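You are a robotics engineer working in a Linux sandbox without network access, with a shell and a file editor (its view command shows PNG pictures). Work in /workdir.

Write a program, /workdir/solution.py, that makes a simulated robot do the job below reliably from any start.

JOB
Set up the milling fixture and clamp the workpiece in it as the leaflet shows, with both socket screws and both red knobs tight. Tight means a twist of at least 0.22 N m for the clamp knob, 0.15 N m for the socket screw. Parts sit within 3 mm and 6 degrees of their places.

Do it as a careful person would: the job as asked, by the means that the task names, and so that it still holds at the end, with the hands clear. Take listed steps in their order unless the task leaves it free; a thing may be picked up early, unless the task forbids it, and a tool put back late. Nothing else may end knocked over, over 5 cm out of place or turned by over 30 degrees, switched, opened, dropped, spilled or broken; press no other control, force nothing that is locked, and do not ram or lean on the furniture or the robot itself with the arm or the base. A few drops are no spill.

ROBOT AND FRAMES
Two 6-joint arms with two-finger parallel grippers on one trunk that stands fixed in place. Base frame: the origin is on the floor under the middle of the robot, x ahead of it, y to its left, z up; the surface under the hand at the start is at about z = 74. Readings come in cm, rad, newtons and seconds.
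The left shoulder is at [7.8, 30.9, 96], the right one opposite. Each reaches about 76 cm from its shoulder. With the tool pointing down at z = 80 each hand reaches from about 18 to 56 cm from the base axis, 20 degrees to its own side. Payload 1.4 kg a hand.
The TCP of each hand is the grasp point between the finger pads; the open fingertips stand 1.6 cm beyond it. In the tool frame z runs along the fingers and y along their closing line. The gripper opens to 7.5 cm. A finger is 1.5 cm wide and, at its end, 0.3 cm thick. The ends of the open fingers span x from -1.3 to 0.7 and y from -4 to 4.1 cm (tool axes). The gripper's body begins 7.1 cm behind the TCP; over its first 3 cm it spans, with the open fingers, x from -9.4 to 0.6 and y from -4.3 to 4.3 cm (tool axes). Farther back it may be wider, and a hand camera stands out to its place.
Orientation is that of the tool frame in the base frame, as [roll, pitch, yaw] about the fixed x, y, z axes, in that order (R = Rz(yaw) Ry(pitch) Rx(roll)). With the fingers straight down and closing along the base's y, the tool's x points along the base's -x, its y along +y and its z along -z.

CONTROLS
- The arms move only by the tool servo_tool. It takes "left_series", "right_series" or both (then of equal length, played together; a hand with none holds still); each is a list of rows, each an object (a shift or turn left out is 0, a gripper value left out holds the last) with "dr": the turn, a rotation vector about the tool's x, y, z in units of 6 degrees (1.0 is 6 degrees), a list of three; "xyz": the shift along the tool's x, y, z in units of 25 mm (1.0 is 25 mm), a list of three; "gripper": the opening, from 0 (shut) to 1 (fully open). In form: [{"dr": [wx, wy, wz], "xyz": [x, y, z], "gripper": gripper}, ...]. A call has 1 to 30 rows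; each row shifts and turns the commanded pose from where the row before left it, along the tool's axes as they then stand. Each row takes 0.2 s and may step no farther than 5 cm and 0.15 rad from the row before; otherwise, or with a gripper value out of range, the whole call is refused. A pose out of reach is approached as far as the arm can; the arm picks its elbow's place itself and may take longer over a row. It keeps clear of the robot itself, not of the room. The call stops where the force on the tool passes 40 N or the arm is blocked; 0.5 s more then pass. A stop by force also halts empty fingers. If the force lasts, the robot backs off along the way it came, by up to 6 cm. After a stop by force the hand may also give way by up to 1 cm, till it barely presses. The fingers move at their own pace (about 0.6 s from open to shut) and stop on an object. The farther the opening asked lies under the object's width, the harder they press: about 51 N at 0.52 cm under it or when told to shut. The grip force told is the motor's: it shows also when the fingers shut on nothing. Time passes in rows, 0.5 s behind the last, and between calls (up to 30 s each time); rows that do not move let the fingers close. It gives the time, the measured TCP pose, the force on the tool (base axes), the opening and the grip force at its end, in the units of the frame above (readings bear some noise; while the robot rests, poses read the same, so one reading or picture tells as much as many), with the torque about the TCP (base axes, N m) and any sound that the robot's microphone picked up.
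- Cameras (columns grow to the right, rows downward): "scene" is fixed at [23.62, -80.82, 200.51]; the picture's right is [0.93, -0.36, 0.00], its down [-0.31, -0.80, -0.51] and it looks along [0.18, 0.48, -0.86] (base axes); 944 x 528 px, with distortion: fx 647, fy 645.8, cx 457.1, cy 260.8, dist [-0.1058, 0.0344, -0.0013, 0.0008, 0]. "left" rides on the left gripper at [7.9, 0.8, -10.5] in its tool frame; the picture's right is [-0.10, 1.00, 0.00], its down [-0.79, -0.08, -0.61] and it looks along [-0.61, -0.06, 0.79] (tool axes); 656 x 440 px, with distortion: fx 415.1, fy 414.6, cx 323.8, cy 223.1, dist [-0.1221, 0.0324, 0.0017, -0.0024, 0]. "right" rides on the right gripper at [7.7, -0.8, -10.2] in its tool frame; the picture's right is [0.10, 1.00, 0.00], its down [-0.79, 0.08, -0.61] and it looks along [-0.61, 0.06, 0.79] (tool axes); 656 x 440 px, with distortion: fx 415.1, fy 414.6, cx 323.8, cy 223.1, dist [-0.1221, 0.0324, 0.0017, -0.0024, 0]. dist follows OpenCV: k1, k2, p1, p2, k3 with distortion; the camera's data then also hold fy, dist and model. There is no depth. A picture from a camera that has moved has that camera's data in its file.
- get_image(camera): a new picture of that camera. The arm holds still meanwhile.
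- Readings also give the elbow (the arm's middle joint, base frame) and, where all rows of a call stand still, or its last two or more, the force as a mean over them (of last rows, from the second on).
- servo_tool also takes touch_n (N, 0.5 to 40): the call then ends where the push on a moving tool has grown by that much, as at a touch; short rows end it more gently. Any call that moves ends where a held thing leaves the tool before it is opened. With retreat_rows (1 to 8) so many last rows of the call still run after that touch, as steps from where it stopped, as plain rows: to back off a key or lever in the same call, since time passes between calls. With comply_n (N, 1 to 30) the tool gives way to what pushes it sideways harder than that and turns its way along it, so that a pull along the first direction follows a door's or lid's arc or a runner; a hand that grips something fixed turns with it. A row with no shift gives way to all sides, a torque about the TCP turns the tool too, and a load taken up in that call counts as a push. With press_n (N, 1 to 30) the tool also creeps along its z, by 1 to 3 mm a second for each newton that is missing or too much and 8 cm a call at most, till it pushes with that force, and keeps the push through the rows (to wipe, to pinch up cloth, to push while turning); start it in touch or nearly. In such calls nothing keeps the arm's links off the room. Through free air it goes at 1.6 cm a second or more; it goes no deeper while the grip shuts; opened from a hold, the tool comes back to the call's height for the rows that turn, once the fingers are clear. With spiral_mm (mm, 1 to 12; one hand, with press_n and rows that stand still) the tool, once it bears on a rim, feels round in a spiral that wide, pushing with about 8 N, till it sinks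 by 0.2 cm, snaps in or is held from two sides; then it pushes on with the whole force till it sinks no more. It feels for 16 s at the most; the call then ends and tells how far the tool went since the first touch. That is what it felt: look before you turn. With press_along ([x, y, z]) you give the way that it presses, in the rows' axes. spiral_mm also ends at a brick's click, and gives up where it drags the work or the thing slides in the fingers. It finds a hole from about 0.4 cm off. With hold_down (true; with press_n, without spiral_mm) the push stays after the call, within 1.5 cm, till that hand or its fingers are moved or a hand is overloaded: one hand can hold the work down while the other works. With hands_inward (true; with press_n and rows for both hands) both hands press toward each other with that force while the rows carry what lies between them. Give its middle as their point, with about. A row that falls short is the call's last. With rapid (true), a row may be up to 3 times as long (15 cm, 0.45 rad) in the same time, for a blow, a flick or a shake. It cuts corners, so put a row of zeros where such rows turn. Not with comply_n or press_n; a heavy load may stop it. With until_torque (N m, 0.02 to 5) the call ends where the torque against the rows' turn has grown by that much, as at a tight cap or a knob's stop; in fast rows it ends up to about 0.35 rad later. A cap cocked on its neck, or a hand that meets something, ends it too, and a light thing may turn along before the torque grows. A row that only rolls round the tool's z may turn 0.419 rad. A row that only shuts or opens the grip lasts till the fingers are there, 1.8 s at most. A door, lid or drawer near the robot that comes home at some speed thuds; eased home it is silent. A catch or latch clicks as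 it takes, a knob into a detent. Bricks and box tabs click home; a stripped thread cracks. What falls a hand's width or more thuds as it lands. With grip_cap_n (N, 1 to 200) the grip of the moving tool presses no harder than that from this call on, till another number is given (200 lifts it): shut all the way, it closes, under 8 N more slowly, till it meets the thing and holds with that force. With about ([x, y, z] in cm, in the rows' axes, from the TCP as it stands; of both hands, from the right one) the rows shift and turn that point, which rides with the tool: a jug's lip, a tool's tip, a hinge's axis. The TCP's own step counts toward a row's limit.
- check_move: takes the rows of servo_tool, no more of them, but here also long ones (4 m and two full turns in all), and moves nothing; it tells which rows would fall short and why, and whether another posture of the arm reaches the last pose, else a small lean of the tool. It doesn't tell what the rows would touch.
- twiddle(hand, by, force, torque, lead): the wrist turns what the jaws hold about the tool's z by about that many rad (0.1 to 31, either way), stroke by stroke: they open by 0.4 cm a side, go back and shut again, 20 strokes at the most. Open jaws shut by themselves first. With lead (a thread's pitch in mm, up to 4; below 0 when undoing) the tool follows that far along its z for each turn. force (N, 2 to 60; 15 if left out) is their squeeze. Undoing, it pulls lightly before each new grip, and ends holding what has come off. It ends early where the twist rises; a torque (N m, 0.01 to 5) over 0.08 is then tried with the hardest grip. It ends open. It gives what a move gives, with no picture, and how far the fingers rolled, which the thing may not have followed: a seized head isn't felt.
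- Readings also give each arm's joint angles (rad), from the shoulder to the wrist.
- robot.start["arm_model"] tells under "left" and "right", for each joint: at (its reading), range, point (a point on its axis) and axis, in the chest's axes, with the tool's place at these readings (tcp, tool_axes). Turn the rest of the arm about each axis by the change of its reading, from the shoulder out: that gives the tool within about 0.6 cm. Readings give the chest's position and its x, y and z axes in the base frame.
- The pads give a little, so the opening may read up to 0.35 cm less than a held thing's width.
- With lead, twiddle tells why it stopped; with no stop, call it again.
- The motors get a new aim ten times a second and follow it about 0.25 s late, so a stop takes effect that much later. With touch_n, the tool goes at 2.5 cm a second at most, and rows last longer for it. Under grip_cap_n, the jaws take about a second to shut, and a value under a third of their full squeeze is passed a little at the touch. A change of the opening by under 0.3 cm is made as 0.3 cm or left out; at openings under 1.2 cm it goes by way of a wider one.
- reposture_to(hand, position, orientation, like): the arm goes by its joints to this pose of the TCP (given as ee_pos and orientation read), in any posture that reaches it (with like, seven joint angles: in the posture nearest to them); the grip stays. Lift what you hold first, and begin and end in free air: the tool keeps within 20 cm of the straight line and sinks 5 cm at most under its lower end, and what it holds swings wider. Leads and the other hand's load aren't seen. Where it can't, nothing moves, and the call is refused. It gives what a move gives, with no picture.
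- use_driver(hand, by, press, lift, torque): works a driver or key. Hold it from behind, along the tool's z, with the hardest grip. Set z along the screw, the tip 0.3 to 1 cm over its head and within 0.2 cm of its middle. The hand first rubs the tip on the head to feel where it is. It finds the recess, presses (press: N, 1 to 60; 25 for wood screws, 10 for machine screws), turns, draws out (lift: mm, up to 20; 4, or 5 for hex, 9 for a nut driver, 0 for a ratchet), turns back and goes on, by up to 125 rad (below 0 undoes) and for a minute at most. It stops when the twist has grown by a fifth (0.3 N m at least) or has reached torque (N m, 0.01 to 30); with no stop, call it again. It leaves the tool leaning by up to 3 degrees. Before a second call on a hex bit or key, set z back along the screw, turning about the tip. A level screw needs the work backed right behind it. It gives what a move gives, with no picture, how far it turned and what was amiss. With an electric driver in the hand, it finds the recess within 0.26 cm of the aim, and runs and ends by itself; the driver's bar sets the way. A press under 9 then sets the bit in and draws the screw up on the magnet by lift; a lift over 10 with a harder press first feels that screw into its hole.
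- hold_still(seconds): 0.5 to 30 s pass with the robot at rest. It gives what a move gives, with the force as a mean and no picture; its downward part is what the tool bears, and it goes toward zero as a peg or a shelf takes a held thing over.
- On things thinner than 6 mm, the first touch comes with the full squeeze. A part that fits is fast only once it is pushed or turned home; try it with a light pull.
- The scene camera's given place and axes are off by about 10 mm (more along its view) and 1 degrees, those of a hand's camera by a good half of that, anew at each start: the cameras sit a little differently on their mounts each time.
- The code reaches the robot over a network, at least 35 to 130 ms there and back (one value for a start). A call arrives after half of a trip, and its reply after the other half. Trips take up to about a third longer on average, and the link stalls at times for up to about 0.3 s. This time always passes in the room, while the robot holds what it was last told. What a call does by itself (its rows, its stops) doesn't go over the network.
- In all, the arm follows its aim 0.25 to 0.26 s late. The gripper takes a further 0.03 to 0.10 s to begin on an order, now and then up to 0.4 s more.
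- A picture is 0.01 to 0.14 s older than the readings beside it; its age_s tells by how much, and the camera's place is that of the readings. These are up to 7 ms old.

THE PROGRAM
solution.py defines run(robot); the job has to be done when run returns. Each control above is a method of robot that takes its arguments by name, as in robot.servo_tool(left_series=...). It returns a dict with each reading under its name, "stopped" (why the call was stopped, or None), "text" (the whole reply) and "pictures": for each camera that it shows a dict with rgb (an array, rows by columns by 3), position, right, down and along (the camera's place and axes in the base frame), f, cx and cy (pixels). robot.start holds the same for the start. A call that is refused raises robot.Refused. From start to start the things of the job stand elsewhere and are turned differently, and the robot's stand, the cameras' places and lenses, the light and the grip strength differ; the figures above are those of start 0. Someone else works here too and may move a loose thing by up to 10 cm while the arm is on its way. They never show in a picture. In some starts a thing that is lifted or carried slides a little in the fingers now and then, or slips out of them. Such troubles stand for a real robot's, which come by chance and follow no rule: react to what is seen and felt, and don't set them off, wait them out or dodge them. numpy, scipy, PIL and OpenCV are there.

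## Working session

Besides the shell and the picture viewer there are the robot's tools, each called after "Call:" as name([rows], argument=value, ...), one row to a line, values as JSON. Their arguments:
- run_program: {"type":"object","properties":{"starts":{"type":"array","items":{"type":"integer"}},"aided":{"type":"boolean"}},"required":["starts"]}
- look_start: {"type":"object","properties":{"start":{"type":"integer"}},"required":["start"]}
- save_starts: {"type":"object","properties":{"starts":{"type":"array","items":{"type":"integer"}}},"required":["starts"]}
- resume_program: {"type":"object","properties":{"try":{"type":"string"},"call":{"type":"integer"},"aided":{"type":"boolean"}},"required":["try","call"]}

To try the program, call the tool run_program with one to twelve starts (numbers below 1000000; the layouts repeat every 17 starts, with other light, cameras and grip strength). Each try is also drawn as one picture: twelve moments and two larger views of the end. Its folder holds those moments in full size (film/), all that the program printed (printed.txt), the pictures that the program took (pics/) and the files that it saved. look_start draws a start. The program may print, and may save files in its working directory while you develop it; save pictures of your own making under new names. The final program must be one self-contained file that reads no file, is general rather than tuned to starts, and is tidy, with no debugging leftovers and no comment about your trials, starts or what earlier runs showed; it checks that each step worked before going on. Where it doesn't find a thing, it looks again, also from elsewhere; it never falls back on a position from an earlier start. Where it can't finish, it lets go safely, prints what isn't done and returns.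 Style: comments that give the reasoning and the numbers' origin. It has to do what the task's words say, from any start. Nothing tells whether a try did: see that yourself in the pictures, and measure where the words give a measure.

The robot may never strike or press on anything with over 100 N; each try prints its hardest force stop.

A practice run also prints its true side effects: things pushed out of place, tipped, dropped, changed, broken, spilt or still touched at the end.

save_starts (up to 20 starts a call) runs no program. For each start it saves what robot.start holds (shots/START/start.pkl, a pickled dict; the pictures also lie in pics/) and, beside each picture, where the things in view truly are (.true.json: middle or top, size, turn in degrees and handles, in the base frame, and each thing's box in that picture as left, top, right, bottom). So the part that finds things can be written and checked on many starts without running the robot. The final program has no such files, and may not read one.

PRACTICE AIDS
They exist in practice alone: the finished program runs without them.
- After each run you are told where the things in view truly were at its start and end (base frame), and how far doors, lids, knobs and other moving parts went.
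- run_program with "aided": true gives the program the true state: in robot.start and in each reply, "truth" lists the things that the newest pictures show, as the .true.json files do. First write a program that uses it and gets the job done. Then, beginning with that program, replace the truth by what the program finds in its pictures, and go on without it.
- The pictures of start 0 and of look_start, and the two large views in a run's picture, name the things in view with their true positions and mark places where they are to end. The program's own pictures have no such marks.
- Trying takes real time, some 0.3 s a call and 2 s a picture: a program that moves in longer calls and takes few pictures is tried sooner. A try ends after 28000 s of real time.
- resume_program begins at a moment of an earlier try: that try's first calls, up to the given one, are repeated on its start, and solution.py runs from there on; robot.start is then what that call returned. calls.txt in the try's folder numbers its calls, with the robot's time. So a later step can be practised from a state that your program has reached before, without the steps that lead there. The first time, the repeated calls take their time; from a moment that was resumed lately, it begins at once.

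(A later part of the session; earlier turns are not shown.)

```bash
cd /workdir && cat dev/src/20_arm* && cat dev/final.py && cat dev/e13.py && cat dev/from.txt
```

```text
# --------------------------------------------------------------------------- moving an arm
# All poses are in the plate's frame: origin on its top, midway between the two studs.

TABLE = -2.                 # the plate's top lies 2 cm over the table
FULL_OPENING = 7.5
# Friction keeps a joint behind its command (rad), the more the farther the arm hangs out.
DRAG = np.array([6.5, 9, 4, 20, 18, 15]) * 1e-3
DRAG_PER_LEVER = np.array([0, 47, 50, 40, 0, 0]) * 1e-3
SAG_PER_LEVER = np.array([0, 13, 0, 0, 0, 0]) * 1e-3
STIFFNESS = np.array([90, 90, 13])      # N m / rad, of the three pitch joints
# A link stays behind the motor that pushes it: by its gear's play and by a share of the command's lead.
PLAY = np.array([2.3, 0, 0, 0, .7, 0]) * 1e-3
GIVE = np.array([.13, .055, .017, .042, .11, .09])
EASE = np.array([0, .35, .35, .35, .3, .3])                 # how far across its dead band a resting joint is eased
MOST_TRIM = np.array([20, 20, 20, 35, 30, 30]) * 1e-3
LEAST_STEP = np.array([2.5, 5, 5, 1.5, 1.5, 5]) * 1e-3      # smaller steps aren't worth a try


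class Arm:
    """One arm: what it was told, what it reads, and where its hand truly is.

    Joint angles are true ones, unless they are called readings or aims.
    """

    def __init__(self, robot, side):
        start = robot.start
        self.robot, self.side = robot, side
        self.chain = Chain(start["arm_model"][side], np.round(start["chest position"], 1))
        self.out = np.sign(self.chain.base[1])          # +1 on the left, -1 on the right
        # The calibration refines these four; the task gives the table's height as 74 cm.
        self.stand = pose([0, 0, TABLE - 74])
        self.zero, self.flex = np.zeros(6), np.zeros(6)
        self.shift = np.zeros(3)                        # what a close picture showed the calibration to miss here
        self.note(start)
        self.given_eye = self.eye = inv(self.chain.tool(self.reading)) @ camera_pose(start["pictures"][side])
        self.aim = self.goal = self.reading
        self.way = np.zeros(6)                          # the direction each joint last went
        self.elbow_rests = False                        # whether the last small step has left it eased
        self.trim = np.zeros((2, 6))                    # what the friction model misses here, down and up
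        self.unchecked = np.inf                         # rows since the robot's command was last known exactly
        self.held = self.grasp = self.width = None      # the part in the hand, its pose there, its width
        self.failures = []                              # tool poses at which something went wrong
        self.table = None                               # the table's colour in this hand's pictures

    def note(self, reply):
        get = lambda name: reply[f"{self.side}_{name}"]
        R = Rotation.from_euler("xyz", get("orientation")).as_matrix()
        self.reading = self.chain.angles(pose(get("ee_pos"), R))
        self.opening = get("opening")
        self.force, self.torque = np.array(get("ft_force")), np.array(get("wrist_torque"))
        self.posture = get("joint angles")

    def links(self):
        lead = self.aim - self.reading
        return self.reading - GIVE * lead - PLAY * np.tanh(lead / .0015)

    def true(self, links):
        return links + self.zero + self.flex * self.chain.levers(links)

    @property
    def q(self):
        return self.true(self.links())

    @property
    def goal(self):
        """Where the last motion was meant to end; kept as readings, to outlast a calibration."""
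        return self.true(self.goal_links)

    @goal.setter
    def goal(self, q):
        self.goal_links = q - self.zero - self.flex * self.chain.levers(q - self.zero)

    def tool(self, q=None):
        return shifted(self.stand @ self.chain.tool(self.q if q is None else q), self.shift)

    def angles(self, T):
        return self.chain.angles(inv(self.stand) @ shifted(T, -self.shift))

    def part(self):
        return self.tool() @ self.grasp

    def slack(self, q):
        return self.chain.slack(q - self.zero - self.flex * self.chain.levers(q))

    def command(self, q, way):
        """The aim that brings the joints to q when they arrive in the directions `way`."""
        lever = self.chain.levers(q - self.zero)
        drag = (DRAG + DRAG_PER_LEVER * abs(lever)) * (1 + GIVE) + PLAY
        aim = q - self.zero - (self.flex + SAG_PER_LEVER) * lever + way * drag + np.where(way > 0, *self.trim[::-1])
        if self.held:
            middle = apply(self.chain.tool(q) @ self.grasp, [self.held.shape.middle])
            out = lambda X: norm((X - self.chain.base)[..., :2])
            aim[..., 1:4] -= (out(middle) - out(self.chain.joints(q)[..., :3, :])) * self.held.shape.grams * 1e-4 / STIFFNESS
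        return aim

    def send(self, aims, pace=4.5, opening=None, **options):
        """Run the aims as servo rows of `pace` cm at most; tells whether a stop ended them."""
        path, self.elbow_rests = [self.aim], False
        for aim in np.clip(aims, self.chain.low + .005, self.chain.high - .005):
            for count in itertools.count(1):
                steps = np.linspace(path[-1], aim, count + 1)
                T = self.chain.tool(steps)
                step = gap(T[1:], T[:-1])
                if norm(step[:, :3]).max() < pace and norm(step[:, 3:]).max() < .14:
                    break
            path += list(steps[1:])
        T = self.chain.tool(np.array(path))
        rows = [{"xyz": (d[:3, 3] / 2.5).tolist(), "dr": (rotvec(d[:3, :3]) / rad(6)).tolist()}
                for d in inv(T[:-1]) @ T[1:]]
        if opening is not None:
            rows[0]["gripper"] = float(np.clip(opening / FULL_OPENING, 0, 1))
        self.unchecked += len(rows)
        for first in range(0, len(rows), 30):
            reply = self.robot.servo_tool(**{self.side + "_series": rows[first:first + 30]}, **options)
            self.note(reply)
            self.aim = path[min(first + 30, len(rows))]
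            if reply["stopped"] or "out of reach" in reply["text"] or abs(self.aim - self.reading).max() > .3:
                # The robot has put its command about where the tool is.
                self.aim, self.unchecked = self.reading, np.inf
                self.goal, self.way = self.q, np.zeros(6)
                self.check_hold("left the tool" in reply["text"])
                return True
            self.check_hold()
        return False

    def check_hold(self, gone=False):
        """Shut fingers that have lost their part close farther."""
        if self.held and (gone or self.opening < self.width - .6):
            raise Dropped(f"the {self.held.shape.name} slipped out of the fingers")

    def resync(self):
        """In free air, make the robot's command equal to the one tracked here; row by row they drift apart."""
        if self.unchecked > 60:
            T = self.chain.tool(self.aim)
            try:
                self.note(self.robot.reposture_to(
                    hand=self.side, position=T[:3, 3].tolist(), like=self.posture,
                    orientation=Rotation.from_matrix(T[:3, :3]).as_euler("xyz").tolist()))
                self.unchecked = 0
            except self.robot.Refused:
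                pass

    def follow(self, path, **options):
        """Go through joint angles, each aim ahead of its joint by that joint's friction."""
        aims = []
        for q in path:
            way = np.where(abs(q - self.goal) > 1e-3, np.sign(q - self.goal), self.way)
            if (way != self.way).any():
                aims.append(self.command(self.goal, way))
            aims.append(self.command(q, way))
            self.goal, self.way = q, way
        return self.send(aims, **options)

    def line(self, T, step=1.):
        """Joint angles along the straight way from the present goal to the pose T."""
        start = self.tool(self.goal)
        whole = gap(T, start)
        count = int(max(norm(whole[:3]) / step, norm(whole[3:]) / .1)) + 1
        return self.angles(np.array([nudged(start, whole * k / count) for k in range(1, count + 1)]))

    def step(self, change, rows=1, learn=True):
        """Move some joints a little from where they are. The others are eased, or they would creep on."""
        moving = abs(change) > LEAST_STEP
        self.way = np.where(moving, np.sign(change), self.way)
        ramp = np.linspace(self.q, self.q + change, rows + 1)[np.r_[rows == 1:rows + 1, rows, rows]]
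        eased = np.where(EASE, (1 - EASE) * self.command(self.q, self.way) + EASE * self.command(self.q, -self.way), self.aim)
        if self.elbow_rests and moving.any():       # eased anew at each step, a stretched one would walk away
            eased[2] = self.aim[2]
        before = self.reading
        stopped = self.send(np.where(moving, self.command(ramp, self.way), eased))
        self.elbow_rests = not (moving[2] or stopped)
        if learn and not stopped:
            stuck = (self.reading - before) * self.way < .2 * abs(change)
            short = np.clip((self.aim - self.command(self.q, self.way)) * self.way, np.where(stuck, .004, -.012), .012) * self.way * moving
            self.trim[(self.way > 0).astype(int), np.arange(6)] += short * np.where(short * self.way > 0, .9, .5)
            self.trim = self.trim.clip(-MOST_TRIM, MOST_TRIM)
        self.goal = self.q
        return stopped

    def slide(self, T, **options):
        """Go slowly and straight to a pose nearby."""
        change = self.angles(T) - self.q
        return self.step(change, int(norm(gap(T, self.tool())[:3]) / .45) + 1, **options)

    def speeds(self, point, q=None):
        """How a point that rides with the hand moves, and how the hand turns, with each joint."""
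        return self.chain.jacobian(self.q if q is None else q, apply(inv(self.stand), [point])[0])

    def poise(self, T, point, height, within=.05, yaw=.03):
        """Hover so that the shoulder alone would bring a point of the hand down to where T has it.

        One joint's arc is exact, however much it sticks and slips. The wrist, which takes the
        finest steps, aims that arc; the large joints help only where it would tilt the hand
        by over 1.5 degrees. The aim is to be `within` cm, the heading within `yaw` rad.
        """
        J = self.speeds(point, self.angles(T))
        for lean in rad([0, 2, 4, 6]):      # leaning forward makes up for some missing reach
            target = self.angles(about(point, rot(-lean * J[3:, 1])) @ T)
            if self.slack(target) > .015:
                break
        else:
            raise NoWay("the arm doesn't reach that far")
        T = self.tool(target)
        own = apply(inv(T), [point])
        rise = np.eye(6)[1] / J[2, 1]
        weights = np.array([1, 1, 1, .4, .4, within / yaw])
        wrist = [1, 3, 4, 5]
        for attempt in range(16):
            landed, over = self.q, apply(self.tool(), own)[0, 2] - point[2]
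            for _ in range(3):
                landed = landed - rise * (apply(self.tool(landed), own)[0, 2] - point[2])
            miss = np.r_[apply(self.tool(landed), own)[0] - point, gap(self.tool(landed), T)[3:]]
            change = np.zeros(6)
            change[wrist] = np.linalg.lstsq(weights[:, None] * J[:, wrist], -weights * miss, rcond=None)[0]
            ease = 1 + max(attempt - 4, 0) * .15
            DEV['poise'] = (attempt, miss[:2].round(2), (miss[3:] * 57).round(1), round(over, 2))
            if norm((miss + J @ change)[3:]) > .026 * ease or over > height + 1:
                change = (target + rise * (height + .2) - self.q) * .9
            elif norm(miss[:2]) > within * ease or abs(miss[5]) > yaw * ease:
                change[1] = 0
                change *= .85
                if over + J[2] @ change < height / 2:
                    change = rise * (height - over - J[2] @ change)
            else:
                return
            if self.step(change):
                raise Trouble("the hand met something on its way")
        if norm(miss[:2]) > within + .4:
            raise Trouble("the hand doesn't settle over its aim")

    def lower(self, point, z):
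        """Bring a point that rides with the hand down to the height z, by the shoulder alone."""
        self.step(np.eye(6)[1] * (z - point[2]) / self.speeds(point)[2, 1], int(abs(z - point[2]) / .3) + 1, False)

    def wiggle(self, size):
        """Swing the two soft wrist joints once round a circle of `size` rad, and come back."""
        aim, angle = self.aim, np.arange(1, 11) * np.pi / 4
        aims = np.tile(aim - self.way * DRAG * [0, 0, 0, 1, 1, 0], (10, 1))
        aims[:, 3:5] += size * np.c_[np.cos(angle), 1.3 * np.sin(angle)]
        return self.send(np.vstack([aims, aim, aim]))

    def grip(self, opening, force=200):
        """Move the fingers to an opening (cm), pressing with `force` N at most."""
        reply = self.robot.servo_tool(
            **{self.side + "_series": [{"gripper": float(np.clip(opening / FULL_OPENING, 0, 1))}]},
            grip_cap_n=force)
        self.note(reply)
        return self.opening

    def look(self):
        """A picture, once the soft joints have come to rest: it is older than its readings."""
        self.note(self.robot.hold_still(seconds=.9))
        shot = self.robot.get_image(camera=self.side)["pictures"][self.side]
        self.reading = self.chain.angles(camera_pose(shot) @ inv(self.given_eye))
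        return View(self, shot)


"""Builds the stripped program from dev/src."""
import glob, re, ast, sys, builtins
s=''.join(open(f).read() for f in sorted(glob.glob('dev/src/*.py')))
s=re.sub(r'(?m)^ *(if guide: )?(LOG\(|KEEP\(|DEV\[|checkpoint\().*\n','',s)
for a,b in [("except Dropped as trouble:","except Dropped:"),("except Upset as trouble:","except Upset:"),("except Trouble as trouble:","except Trouble:"),
            ("        change = gap(grasp, arm.grasp) * [1, 1, 1, 57, 57, 57]\n",""),
            ("""        fit = self.register(view, seat.at(seat.entry)[:3, 3], guide) if seat else (0, 0)
        thing.T = view.tool @ arm.grasp
""","""        if seat:
            self.register(view, seat.at(seat.entry)[:3, 3], guide)
            thing.T = view.tool @ arm.grasp
"""),
            ("(own := self.stroke(arm, seat, angle - swung()))","self.stroke(arm, seat, angle - swung())")]:
    assert a in s,a
    s=s.replace(a,b)
s=re.sub(r'\n+# -{20,}',lambda m:'\n\n\n'+m.group(0).lstrip('\n'),s).rstrip()+'\n'
out=sys.argv[1] if len(sys.argv)>1 else 'solution.py'
open(out,'w').write(s)
tree=ast.parse(s)
for w in 'LOG KEEP DEV checkpoint TRUTH BOTH traceback truth pickle open('.split():
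    for i,l in enumerate(s.split('\n')):
        if re.search(r'(?<![\w.])'+re.escape(w),l): print('LEFT',i+1,l.strip())
loads={n.id for n in ast.walk(tree) if isinstance(n,ast.Name) and isinstance(n.ctx,ast.Load)}|{n.attr for n in ast.walk(tree) if isinstance(n,ast.Attribute) and isinstance(n.ctx,ast.Load)}
for n in ast.walk(tree):
    if isinstance(n,(ast.FunctionDef,ast.ClassDef)) and n.name not in loads and not n.name.startswith('__') and n.name!='run': print('unused def',n.name)
    if isinstance(n,ast.Attribute) and isinstance(n.ctx,ast.Store) and n.attr not in loads: print('unused attr',n.attr)
    if isinstance(n,ast.FunctionDef):
        own={m.id for m in ast.walk(n) if isinstance(m,ast.Name) and isinstance(m.ctx,ast.Load)}
        for m in ast.walk(n):
            if isinstance(m,ast.Name) and isinstance(m.ctx,ast.Store) and m.id not in own and m.id!='_': print('unused local',n.name,m.id)
        for a in n.args.args:
            if a.arg not in own and a.arg!='self': print('unused arg',n.name,a.arg)
for n in tree.body:
    if isinstance(n,ast.Assign):
        for m in ast.walk(n):
            if isinstance(m,ast.Name) and isinstance(m.ctx,ast.Store) and m.id not in loads: print('unused global',m.id)
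stores={n.id for n in ast.walk(tree) if isinstance(n,ast.Name) and not isinstance(n.ctx,ast.Load)}|{n.name for n in ast.walk(tree) if isinstance(n,(ast.FunctionDef,ast.ClassDef,ast.ExceptHandler))}|{n.arg for n in ast.walk(tree) if isinstance(n,ast.arg)}|{(a.asname or a.name) for n in ast.walk(tree) if isinstance(n,(ast.Import,ast.ImportFrom)) for a in n.names}
print('undefined',{n.id for n in ast.walk(tree) if isinstance(n,ast.Name)}-stores-set(dir(builtins)))
print(len(s.split('\n')),'lines; over 130:',sum(len(l)>130 for l in s.split('\n')),'longest',max(map(len,s.split('\n'))))
_run=run
def run(robot):
    if robot.start.get('t',1)==0:
        robot=Rec(robot); return guarded(robot,lambda:_run(robot))
    robot,c=resumed(robot,*eval(open('/workdir/dev/from.txt').read()))
    def job():
        c.work(); checkpoint(c,'end'); c.stand_clear(); c.report()
    guarded(robot,job)
CPU={}
def timed(f,name):
    def g(*a,**k):
        t=time.process_time()
        try: return f(*a,**k)
        finally: c=CPU.setdefault(name,[0,0]); c[0]+=time.process_time()-t; c[1]+=1
    return g
for _n in 'survey find_leaflet plan sources slide_plan fetch recognise register fit_in_hand route landings LOG checkpoint match_holes'.split(): globals()[_n]=timed(globals()[_n],_n)
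for _c,_ns in ((Cell,'viewpoints'),(Turner,'best_sweep'),(Calibration,'solve'),(Arm,'send')):
    for _n in _ns.split(): setattr(_c,_n,timed(getattr(_c,_n),_n))
_dump=Rec.dump
def _d(self):
    import resource
    DEV['lines'].append('99999 CPU %.0f rss %d '%(time.process_time(),resource.getrusage(0).ru_maxrss/1024)+' '.join(f'{k}:{v[0]:.0f}/{v[1]}' for k,v in CPU.items())); _dump(self)
Rec.dump=_d
('043_start80',293)
```

```bash
cd /workdir && sed -n 205,245p dev/src/40_shapes.py && cat dev/src/70_plan.py | sed -n 1,77p && cat dev/t60.py
```

```text
BALL = peg("tooling ball", "steel", 2.4, turned("steel", (.3, 2.4), (.3, 3.1)),
           turned("steel", *[(.6 * np.sin(a), 3.6 - .6 * np.cos(a)) for a in np.linspace(.4, 2.95, 7)]))
SCREW = Shape("socket screw", [turned("black", (.27, 0), (.39, .12), (.39, 2.2)), turned("black", (.65, 2.2), (.65, 3))],
              folds=0, rests=[(0, 81), (0, 180)])
WASHER = Shape("washer", [turned("yellow", (1.1, 0), (1.1, .8))], [(0, 0, .47)], folds=0)
LOBES = circle(48) * (1.65 + .15 * np.cos(np.arange(48) * np.pi / 4))[:, None]
KNOB = Shape("clamp knob", [turned("steel", (.9, 0), (.9, 1.1)),
                            Piece("red", np.vstack([size * LOBES + z * EZ for size, z in
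                                                    ((.92, 1.1), (1, 1.23), (1, 2.2), (.9, 2.4))]), True)],
             folds=6, rests=[(0, 180), (90, 0)])
# A convex piece spans the hollows between the lobes; no edge is to be seen there.
KNOB.edges = KNOB.edges[(np.cos(6 * np.arctan2(*KNOB.edges[:, 1::-1].T)) > -.1) | (norm(KNOB.edges[:, :2]) < 1)]
BLOCK = Shape("setting block", [box("yellow", 6, 2.4, 1.6)], [(-1.8, 0, .5), (1.8, 0, .5)],
              folds=2, rests=[(90, 0)], bevel=.022)
WORKPIECE = Shape("workpiece", [box("steel", 11.2, 5.6, 1.8)], [(0, 0, 1.5), (3.8, -1.5, .55), (-3.8, 1.5, .55)],
                  folds=2, bevel=.03, grams=280)        # the only part whose weight matters
STRAP = Shape("strap clamp", [Piece("black", np.vstack([corners((-4.1, 3.5), (-1.2, 1.2), (0, .6)),     # nose at +x
                                                        corners((-4.1, 2.3), (-1.2, 1.2), [1.2])]))],
              [(0, 0, .53)], bevel=.01)
FLAT = (WASHER, BLOCK, WORKPIECE, STRAP)
PEGS = (BUTTON, POST, PIN, BALL)
PARTS = (*FLAT, *PEGS, SCREW, KNOB)

# Things that are only in the way.
PLUG_BLOCK = Shape("plug block", [box("wood", 18, 8.8, 2)], folds=2)
KEY_BLOCK = Shape("key block", [box("wood", 17, 5, 3)], folds=2)
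KEY = Shape("hex key", [turned("steel", (.35, 0), (.35, 8.2)), block("yellow", (-3.6, 3.6), (-.9, .9), (8.2, 10))], folds=2)
LEAFLET = Shape("leaflet", [Piece("paper", np.vstack([corners((0, 20), (-21.5, 21.5), [0]),     # from its foot
                                                      corners((12, 14), (-21.5, 21.5), [27])]))])
PLATE = Shape("plate", [block("plate", PLATE_X, PLATE_Y, (TABLE, 0)),
                        block("plate", PLATE_X, (-15, 15), (TABLE, TABLE + .6))])
RING = Shape("ring", [turned("white", (RING_RADIUS, 0), (RING_RADIUS, RING_HEIGHT))])
STUD = Shape("stud", [turned("steel", (.39, 0), (.39, STUD_TOP - .18), (.29, STUD_TOP))])
TRUNK = Shape("trunk", [block("black", (-15, 18.5), (-44, 44), (0, 91)),    # in the base frame
                        block("black", (-15, 6), (-7, 7), (0, 170))])
HAND = Shape("hand", [block("black", (-9.4, 1), (-6, 6), (-21, 1.6)), block("black", (0, 10), (-2, 2), (-14, -10))])
# Until it has been looked at, all up to 14 cm over the table or over 62 cm ahead counts as taken.
UNSEEN = Shape("unseen", [block("black", (18, 120), (-120, 120), (0, 88)),
                          block("black", (62, 120), (-120, 120), (0, 170))])


# --------------------------------------------------------------------------- keeping clear

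def arm_balls(arm, q, hand):
    """Middles and radii of balls that fill the hand and the arm, for joint angles q (n x 6)."""
    joints = apply(arm.stand, arm.chain.joints(q))
    share = np.array([0, .25, .5, .75, 1])[:, None]
    forearm = joints[:, 1:2] * (1 - share) + joints[:, 2:3] * share
    return (np.concatenate([apply(arm.tool(q), hand[:, :3]), forearm], 1),
            np.r_[hand[:, 3], [5.] * len(share)])


def clearance(X, radii, things, floor=TABLE, enough=3.):
    """The least room (cm, up to `enough`) that each set of balls X (n x m x 3) has."""
    room = np.minimum((X[..., 2] - radii).min(1) - floor, enough)
    reach = radii + enough
    low, high = (X - reach[:, None]).min((0, 1)), (X + reach[:, None]).max((0, 1))
    under = X[..., 2] - reach
    for thing in things:
        points = apply(thing.T, thing.shape.points)
        a, b = points.min(0), points.max(0)
        if (a < high).all() and (b > low).all():
            i, j = np.nonzero((under < b[2]) & (abs(X[..., 0] - (a[0] + b[0]) / 2) < reach + (b[0] - a[0]) / 2)
                              & (abs(X[..., 1] - (a[1] + b[1]) / 2) < reach + (b[1] - a[1]) / 2))
            np.minimum.at(room, i, thing.distance(X[i, j]) - radii[j])
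    return room


def route(arm, start, goal, room_at, margin):
    """Joint angles from start to goal: up, across no higher than need be, and down; or None.

    `room_at(q)` gives the clearance. Near the two ends the way may be as tight as they are.
    """
    span = max(abs(goal - start).max() / .1, norm(arm.tool(goal)[:3, 3] - arm.tool(start)[:3, 3]) / 1.5)
    share = np.linspace(0, 1, int(span) + 2)
    level_way = start + share[:, None] * (goal - start)
    ends = room_at(level_way[[0, -1]]) - .1
    widening = .27 * margin * span
    needed = np.minimum(margin, np.minimum(ends[0] + widening * share, ends[1] + widening * (1 - share)))
    rises = np.r_[np.arange(-9, 12, 1.5), 12:31:3]
    grid = arm.chain.raised(level_way[:, None], rises)
    free = room_at(grid.reshape(-1, 6)).reshape(grid.shape[:2]) >= needed[:, None]
    free &= (arm.slack(grid) > .03) | (rises >= 0)
    # The cheapest chain of free cells; within a column it may climb while the cells are free.
    cost, came = np.where(rises == 0, 0, np.inf), []
    for column in free:
        stretch = np.where(column, np.cumsum(~column), np.nan)
        total = np.where(stretch[:, None] == stretch, cost + .3 * abs(rises[:, None] - rises), np.inf)
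        cost = total.min(1) + .5 * rises
        came.append(total.argmin(1))
    chain = [list(rises).index(0)]
    if np.isinf(cost[chain[0]]):
        return None
    for before in came[::-1]:
        chain.insert(0, before[chain[0]])
    height = arm.tool(level_way)[:, 2, 3]
    z = height + np.maximum(rises[chain[:-1]], rises[chain[1:]])
    z = np.minimum(np.maximum.accumulate(z), np.maximum.accumulate(z[::-1])[::-1])     # no dips
    way = arm.chain.raised(level_way, z - height)
    up, down = (arm.chain.raised(level_way[k], np.linspace(0, z[k] - height[k], int((z[k] - height[k]) / 1.5) + 2))
                for k in (0, -1))
    if ((room_at(way) < needed - .3).any() or arm.slack(way).min() < min(arm.slack(level_way).min(), .02) - .005
            or any(room_at(leg).min() < min(end, margin) - .15 for leg, end in zip((up, down), ends))):
        return None
    return np.vstack([up[1:], thinned(way), down[::-1][1:]])


def thinned(path, tolerance=.006):
    """The path without the points that lie about on the way between their neighbours."""
    if len(path) < 3:
        return path[1:]
    off = abs(path - np.linspace(path[0], path[-1], len(path))).max(1)
    worst = off.argmax()
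    if off[worst] < tolerance:
        return path[-1:]
    return np.vstack([thinned(path[:worst + 1], tolerance), thinned(path[worst:], tolerance)])


from data import *
import glob,re
ims=[];R=[]
for d in sorted(glob.glob('runs/04[36]_*')):
    run=d[5:]; L=open(d+'/dev.txt').read().split('\n')
    for l in L:
        m=re.search(r'  block ([\d.]+) .*#(\d+)$',l)
        if not m or float(m.group(1))<.45: continue
        v,th=vw(run,int(m.group(2))); b=th[0]; b.T=at_height(v,b,0); out=[]
        for hole in sorted(apply(b.T,level(np.array(BLOCK.holes)[:,:2])),key=lambda h:-h[1]):
            q,seen=recognise(v,Thing(SCREW,pose(hole)),0,(),[b])[0]
            X=hole+np.vstack([.55*circle(12)+2.95*EZ]); dark=coloured(sample(v.image,v.project(X))[None],v.arm.table,'black').mean()
            out.append('%.2f %.2f d%.2f'%(q,norm((at_height(v,seen,0)[:3,3]-hole)[:2]),dark))
        print(run[2:].replace('_start','/'),m.group(2),'el %.0f'%np.degrees(np.arcsin(unit(v.camera[:3,3]-b.middle)[2])),' | '.join(out))
```

```bash
cd /workdir && cat dev/src/75_cell.py && cat dev/src/60_find.py
```

```text
# --------------------------------------------------------------------------- the two arms at the table

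FOLDED = -.1        # with the upper arm leaning farther back, the robot may find its own body in the way


class Cell:
    """The arms and what is known of their surroundings; moves them and takes pictures."""

    def __init__(self, robot):
        self.robot = robot
        self.random = np.random.default_rng(0)
        self.arms = [Arm(robot, side) for side in ("right", "left")]
        self.calibration = Calibration(self.arms)
        self.lens = {arm.side: View(arm, robot.start["pictures"][arm.side]) for arm in self.arms}
        self.plate = Thing(PLATE, pose())
        self.studs = [Thing(STUD, pose(level(place))) for place in STUDS]
        self.things = [self.plate, *self.studs]
        self.ghosts, self.slid_from, self.surveyed = [], [], False
        self.working = None                 # the arm that is out over the table

    def other(self, arm):
        return self.arms[arm is self.arms[0]]

    def obstacles(self, arm, without=()):
        things = self.things if self.surveyed else [Thing(UNSEEN, arm.stand)]
        return [Thing(TRUNK, arm.stand)] + [thing for thing in things if thing not in without and thing is not arm.held]

    def body(self, arm):
        """An arm as an obstacle for the other one."""
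        middles = np.linspace(*apply(arm.stand, arm.chain.joints(arm.q))[1:3], 4)
        pieces = [block("black", *zip(p - 5, p + 5)) for p in middles]
        return [Thing(Shape("arm", pieces), pose()), Thing(HAND, arm.tool())]

    def room(self, arm, q):
        """Clearance of the arm, with what it holds, at joint angles q (n x 6)."""
        balls = hand_balls(arm.opening)
        if arm.held:
            balls = np.vstack([balls, np.pad(apply(arm.grasp, arm.held.shape.skin), ((0, 0), (0, 1)))])
        return clearance(*arm_balls(arm, q, balls), self.obstacles(arm) + self.body(self.other(arm)))

    def way(self, arm, goal):
        """Joint angles that lead to the goal: straight over the things or, failing that, by some detour."""
        room_at = functools.partial(self.room, arm)
        for margin in (2.7, 1.5):       # on its way, a stretched arm sags by up to 2 cm
            if (way := route(arm, arm.goal, goal, room_at, margin)) is not None:
                return way
        for _ in range(40):
            via = arm.chain.raised((arm.goal + goal) / 2 + self.random.normal(0, .35, 6), 8.)
            if arm.slack(via) > .1 and via[1] > FOLDED and room_at(via[None])[0] > 2:
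                legs = [route(arm, *ends, room_at, 1.5) for ends in ((arm.goal, via), (via, goal))]
                if all(leg is not None for leg in legs):
                    return np.vstack(legs)
        raise NoWay("there is no free way for the arm")

    def travel(self, arm, goal):
        for _ in range(3):
            way = self.way(arm, goal)
            fading = np.exp(-norm(goal - arm.goal))     # what was learnt holds only near where it was
            arm.trim, arm.shift = arm.trim * fading, arm.shift * fading
            stopped = arm.follow(way)
            arm.resync()
            if not stopped:
                return
            LOG('TROUBLE travel stopped')
            arm.follow(arm.chain.raised(arm.goal, np.array([2., 4])))
            arm.resync()
        raise NoWay("the arm is stopped on its way")

    def rise(self, arm, height):
        arm.goal = arm.q
        path = arm.line(shifted(arm.tool(), height * EZ), .6)
        if arm.slack(path).min() < .02:
            path = arm.chain.raised(arm.goal, np.linspace(0, height, 5)[1:])
        arm.follow(path)
        arm.resync()

    def spread(self, arm, opening):
        """Set the empty fingers to an opening; the hand first rises till they brush nothing in doing so."""
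        balls = hand_balls(max(opening, arm.opening), min(opening, arm.opening))
        for _ in range(4):
            if clearance(*arm_balls(arm, arm.q[None], balls), self.obstacles(arm))[0] > 1:
                break
            self.rise(arm, 2)
        arm.grip(opening)

    def park(self, arm):
        """Put the hand beside the robot, where it is in nobody's way."""
        heading = 1.15 * arm.out
        place = arm.chain.base + 27 * np.array([np.cos(heading), np.sin(heading), 0]) + 4 * EZ
        self.travel(arm, arm.chain.angles(pose(place, attitude(heading, 0))))

    def go(self, arm, goal):
        """Travel, after the other arm has made room."""
        if self.working is not arm:
            if self.working:
                self.park(self.working)
            self.working = arm
        self.travel(arm, goal)

    def approach(self, arm, T):
        """Travel to just over a pose, since quick moves overshoot by a centimetre, and come down slowly."""
        self.go(arm, arm.chain.raised(arm.angles(T), 1.8))
        arm.slide(T)

    def viewpoints(self, arm, targets, distances, tilts, count=1500):
        """Random safe joint angles from which the camera faces one of the targets."""
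        between = lambda low, high: self.random.uniform(low, high, count)
        target = targets[self.random.integers(len(targets), size=count)]
        outward = target - apply(arm.stand, [arm.chain.base])
        R = attitude(np.arctan2(outward[:, 1], outward[:, 0]) + between(-.9, .9), between(*tilts), between(-1.3, 1.3))
        # The fingers cover the picture's lower half, so the target is put into the upper one.
        sight = unit(np.c_[between(-.25, .25), between(-.35, -.05), np.ones(count)]) * between(*distances)[:, None]
        sight = apply(arm.eye, sight)
        q = arm.angles(pose(target - (R @ sight[..., None])[..., 0], R))
        q = q[(arm.slack(q) > .1) & (q[:, 1] > FOLDED)]
        things = self.obstacles(arm)
        return q[clearance(*arm_balls(arm, q, hand_balls(arm.opening)), things, TABLE + 5) > 2] if len(q) else q

    def sees(self, arm, q, X):
        """Which points the camera would have in its picture, beside the fingers (n x m)."""
        lens = self.lens[arm.side]
        lens.opening = arm.opening
        return sample(lens.free(25), lens.pixels(apply(inv(arm.tool(q) @ arm.eye), X)), cv2.INTER_NEAREST) > 0

    def tour(self, arm, stops):
        """Take a picture at each of the joint angles, always going to the nearest next."""
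        stops, views = list(stops), []
        while stops:
            with contextlib.suppress(NoWay):
                self.go(arm, stops.pop(int(np.argmin([abs(q - arm.goal).max() for q in stops]))))
                views.append(arm.look())
        return views

    def overview(self, arm, spots, times, distances):
        """Pictures that show each of the spots several times, as far as the arm can see them."""
        spots = spots[norm(spots - apply(arm.stand, [arm.chain.base])) < 84]
        if not len(spots):
            return []
        q = self.viewpoints(arm, spots, distances, (-.6, .3), 4000)
        sight = (arm.tool(q) @ arm.eye)[:, None, :3, 3] - spots
        shown = self.sees(arm, q, spots) & (norm(sight) < distances[1] + 10) & (unit(sight)[..., 2] > .6)
        wanted, stops = np.full(len(spots), times), []
        while len(q) and (shown @ wanted).max() > min(5, len(spots) / 10):
            best = (shown @ wanted).argmax()
            stops.append(q[best])
            wanted = np.maximum(wanted - shown[best], 0)
            shown[abs(q - q[best]).max(1) < .25] = False
        return self.tour(arm, stops)

    def close_look(self, place, radius, elevation=1.4, distances=(14, 22)):
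        """A picture of a place from nearby, from as nearly `elevation` rad over the horizon as can be."""
        X = place + np.vstack([radius * circle(8), [[0, 0, 0]]])
        options = []
        for arm in self.arms:
            q = self.viewpoints(arm, place[None], distances, (-.8, .7), 3000)
            q = q[self.sees(arm, q, X).all(1)] if len(q) else q
            if len(q):
                sight = (arm.tool(q) @ arm.eye)[:, :3, 3] - place
                cost = (3 * abs(np.arcsin(unit(sight)[:, 2]) - elevation) + .1 * norm(sight) + .3 * abs(q - arm.goal).max(1)
                        - .1 * self.sees(arm, q, level(HOLES[norm(level(HOLES) - place) < 12])).sum(1) + 2 * (arm is not self.working))
                for k in cost.argsort()[:12]:
                    hidden = np.any([thing.hides(place + sight[k], X) & (thing.distance(X) > .3) for thing in self.things], 0)
                    options.append((cost[k] + 3 * hidden.mean(), arm, q[k]))
        for _, arm, q in sorted(options, key=lambda option: option[0]):
            if views := self.tour(arm, [q]):
                return views[0]
        if distances[1] < 40:
            return self.close_look(place, radius, elevation, np.add(distances, 8))
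        raise Trouble("a place can't be looked at")

    def learn_from(self, view):
        """Add a picture to the calibration, if the plate is found in it by its holes."""
        camera = match_holes(view)
        if camera is not None:
            camera, information, good, share = fit_camera(view, camera, PLATE_EDGES, (6, 6, 5, 4, 3, 3, 2, 2, 2), 1.8)
            if good > 90 and share > .55:
                self.calibration.add(view, camera, information)
                return True
        return False

    def calibrate(self, arm, wanted=12):
        """Look at the plate from postures as different as can be."""
        edges = PLATE_EDGES[::4, :3]
        for _ in range(3):
            known = [arm.true(links) for links, _, _ in self.calibration.sights[arm.side]]
            missing = max(wanted - len(known), 8 - sum(q[1:4].sum() < 3.1 for q in known))
            if missing <= 0:
                return
            q = self.viewpoints(arm, level(HOLES[2:6]), (20, 38), (-.2, .8), 5000)
            q = q[self.sees(arm, q, edges).mean(1) > .7]
            stops = []
            for _ in range(missing):
                stops.append(q[norm(q[:, None] - np.array(known + stops + [arm.goal])).min(1).argmax()])
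            for view in self.tour(arm, stops):
                self.learn_from(view)
            self.calibration.solve()
        if len(self.calibration.sights[arm.side]) < wanted // 2:
            raise Trouble("the plate can't be seen well enough")

    def get_bearings(self):
        """Take the overview and calibrate both arms; gives the overview's pictures."""
        for arm in sorted(self.arms, key=lambda arm: -arm.out * arm.tool()[1, 3]):
            arm.grip(FULL_OPENING)
            self.park(arm)
        views = []
        for arm in self.arms:
            half = apply(arm.stand, corners(np.arange(22, 82, 3), arm.out * np.arange(-6, 72, 3), [74]))
            own = self.overview(arm, half, 2, (28, 46))
            self.calibration.tips[arm.side] = fingertip_pixels(own)
            if not sum(self.learn_from(view) for view in own) + len(views):
                raise Trouble("the plate isn't found")
            self.calibration.solve()
            self.calibrate(arm)
            arm.table = table_colour(own)
            views += own
        return views

    def search(self, middle, radius):
        """Look round a place for the things that are missing."""
        steps = np.arange(-radius, radius + 1, 2.5)
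        spots = level(middle[:2], TABLE) + corners(steps, steps, [0])
        spots = spots[(norm(spots[:, :2] - middle[:2]) < radius + 1) & (abs(spots[:, :2] - TABLE_MIDDLE) < TABLE_HALF).all(1)]
        away = [norm(spots - apply(arm.stand, [arm.chain.base])) - 10 * (arm is self.working) for arm in self.arms]
        views = []
        for arm, own in sorted(zip(self.arms, (away[0] <= away[1], away[0] > away[1])), key=lambda x: x[0] is not self.working):
            if own.any():
                self.spread(arm, FULL_OPENING)
                views += self.overview(arm, spots[own], 3, (20, 34))
        low, high = spots.min(0)[:2] - 2, spots.max(0)[:2] + 2
        self.things += survey(views, self.things, (low + high) / 2, (high - low) / 2, self.ghosts)
        KEEP('search', (self, views, (low + high) / 2, (high - low) / 2))


# --------------------------------------------------------------------------- finding things on the table

TABLE_MIDDLE, TABLE_HALF = np.array([8., 0]), np.array([27.5, 65])      # the part of it that the arms reach
EXPECTED = {PLUG_BLOCK: 1, KEY_BLOCK: 1, KEY: 1, KNOB: 2, POST: 2, BLOCK: 1, PIN: 2, WASHER: 2,
            STRAP: 2, BUTTON: 2, SCREW: 2, WORKPIECE: 1, BALL: 1}


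def table_colour(views):
    """The commonest colour where the table must be, beside the plate."""
    spots = corners(np.arange(-15, 20, 1.), np.r_[-60:-18, 18:60], [TABLE])
    return np.median(np.vstack([sample(view.image, view.project(spots[view.shows(spots)])) for view in views]), axis=0)


def find_leaflet(views):
    """The leaflet's foot is a straight line with bare table before it and none behind."""
    frame = pose([32, 0, TABLE])
    patches = [Patch(view, frame, (24, 55), .5) for view in views]
    seen = sum(patch.open for patch in patches)
    bare = sum(patch.open & coloured(patch.image, patch.view.arm.table, "table") for patch in patches)
    table = np.where(seen > 0, np.where(bare > .3 * seen, 1, -1), 0).astype(np.float32)
    behind, before = corners((.5, 2, 4, 6), np.arange(-20, 21), [0]), corners((-.7, -1.5, -3), np.arange(-20, 21), [0])
    beside = corners((0, 1, 2, 3), (-24, -23, -22, 22, 23, 24), [0])
    T = pose(corners(np.arange(16, 44, .5), np.arange(-24, 25, 1.5), [TABLE])[:, None], turn(2, rad(np.arange(-40, 41, 2))))
    pixel = lambda X: (X - frame[:3, 3])[..., :2] * [2, -2] + (patches[0].size - 1) / 2
    value = lambda X: sum(sample(table, pixel(T[..., :3, :] @ [*point, 1])) for point in X)
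    score = value(before) + value(beside) - value(behind)
    return Thing(LEAFLET, T[np.unravel_index(score.argmax(), score.shape)])


def unexplained(view, colour, known):
    """The pixels of a colour, and those that no known thing accounts for.

    A dropped part may lie on one of the large things, and shows there unless it has their colour.
    """
    mask = coloured(view.image, view.arm.table, colour) & view.open
    bases = [thing for thing in known if thing.shape in (PLATE, WORKPIECE, PLUG_BLOCK, KEY_BLOCK) and colour not in ("steel", "wood")]
    for base in bases:
        if colour == "black" and (under := (view.covered([base]) > 0) & view.open).any():
            light = view.image.mean(2)
            mask &= (view.covered([base], 4) == 0) | (light < .5 * np.median(light[under]))
    rings = [Thing(RING, pose(level(hole))) for hole in HOLES]
    clear = view.covered([thing for thing in known if thing not in bases] + rings, 4) == 0
    mask = cv2.morphologyEx((mask & clear).view(np.uint8), cv2.MORPH_OPEN, np.ones((3, 3), np.uint8))
    return cv2.dilate(mask, np.ones((5, 5), np.uint8)), clear


def candidates(views, colour, known, middle, half, heights):
    """Places where most views show the colour and no known thing accounts for it; largest first."""
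    loose = [unexplained(view, colour, known) for view in views]
    found = []
    for z in heights:
        votes = voters = 0
        for view, (mask, clear) in zip(views, loose):
            patch = Patch(view, pose(level(middle, z)), half, .25)
            patch.fine = 1
            weight = patch.open * patch.redrawn(clear) / norm(view.camera[:3, 3] - patch.on_level(
                np.dstack(np.meshgrid(*map(np.arange, patch.size))), z)) ** 2
            votes, voters = votes + weight * patch.redrawn(mask), voters + weight
        _, _, stats, middles = cv2.connectedComponentsWithStats((votes > .6 * voters + 1e-4).view(np.uint8))
        found += [(area / 16, patch.place(*at)) for area, at in zip(stats[1:, 4], middles[1:]) if area > 5]
    kept = []
    for area, place in sorted(found, key=lambda x: -x[0]):
        if all(norm((place - other)[:2]) > 1 + .4 * np.sqrt(size) for size, other in kept):
            kept.append((area, place))
    return kept


def best_views(views, place, radius, known, count=3):
    """The nearest views that show all round a place."""
    X = place + np.vstack([radius * circle(8), radius / 2 * circle(4), [[0, 0, 0], EZ]])
    rated = []
    for view in views:
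        eye = view.camera[:3, 3]
        shown = view.shows(X)
        if shown.mean() > .4 and unit(eye - place)[2] > .4:
            for thing in known:
                shown &= ~thing.hides(eye, X) | (thing.distance(X) < 0)
            rated.append((shown.mean() ** 4 / norm(eye - place), view))
    rated.sort(key=lambda x: -x[0])
    return [view for rating, view in rated[:count] if rating > .3 * rated[0][0]]


def support(place, known):
    """The heights at which something over a place may rest."""
    heights = {TABLE}
    for thing in known:
        for piece in thing.shape.pieces:
            if not piece.turned and thing.T[2, 2] > .99 and thing.shape is not LEAFLET:
                top = thing.T[2, 3] + piece.points[:, 2].max()
                if piece.distance(apply(inv(thing.T), [np.r_[place[:2], top - .1]]))[0] < .9:
                    heights.add(round(top, 1))
    return sorted(heights)


def identify(views, shapes, place, area, known):
    """The best fit of each shape, on each support, that could be what is seen at a place; the best one first."""
    fits = []
    for shape in shapes:
        own = best_views(views, place, shape.radius * .8, known)
        if own and .025 < area / shape.radius ** 2 < 8:
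            for z in [TABLE + .5] if shape is KEY else support(place, known) if shape.radius < 6 else [TABLE]:
                poses = [shape.resting(R, level(place[:2], z)) for R in shape.attitudes()]
                fits.append(best_match(own, shape, poses, .6 + .5 * shape.radius, known))
    return sorted(fits, key=lambda fit: -fit[0])


def overlap(a, b):
    """Whether two things would take up much the same room."""
    return (b.distance(.7 * apply(a.T, a.shape.skin) + .3 * a.middle) < .1).mean() > .45


def survey(views, known, middle, half, ghosts=()):
    """The things that are still missing, as far as the views show them in a part of the table.

    The large and the bright are taken first, and explain their pixels. `ghosts` are earlier
    finds that a close look didn't bear out; the same one isn't believed a third time.
    """
    missing = {shape: count - sum(thing.shape is shape for thing in known) for shape, count in EXPECTED.items()}
    known, found = list(known), []
    for colour in ("wood", "red", "blue", "yellow", "black", "steel"):
        shapes = [shape for shape in EXPECTED if shape.colour == colour and missing[shape] > 0]
        heights = (TABLE + .6, TABLE + 1.9, TABLE + 3) + (2.4,) * (SCREW in shapes) + (TABLE + 9.6,) * (KEY in shapes)
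        for area, place in candidates(views, colour, known, middle, half, heights) if shapes else ():
            if all(thing.distance(place[None])[0] > .2 for _, thing in found):
                fits = identify(views, [shape for shape in shapes if (shape is KEY) == (place[2] > 5)], place, area, known)
                fits = [(score, thing) for score, thing in fits if score > (.33 if colour == "steel" else .4)
                        and not any(overlap(thing, other) for other in known)
                        and sum(ghost.shape is thing.shape and overlap(thing, ghost) for ghost in ghosts) < 2]
                if fits:
                    found.append(fits[0])
                    known.append(fits[0][1])
    found.sort(key=lambda fit: -fit[0])
    LOG('survey', ' '.join(f'{t.shape.name[-5:]}:{x:.2f}' + (str(t.middle[:2].round(1)) if len(found) < 5 or x < .45 else '') for x, t in found))
    return [thing for shape, count in missing.items() for thing in [thing for _, thing in found if thing.shape is shape][:count]]
```

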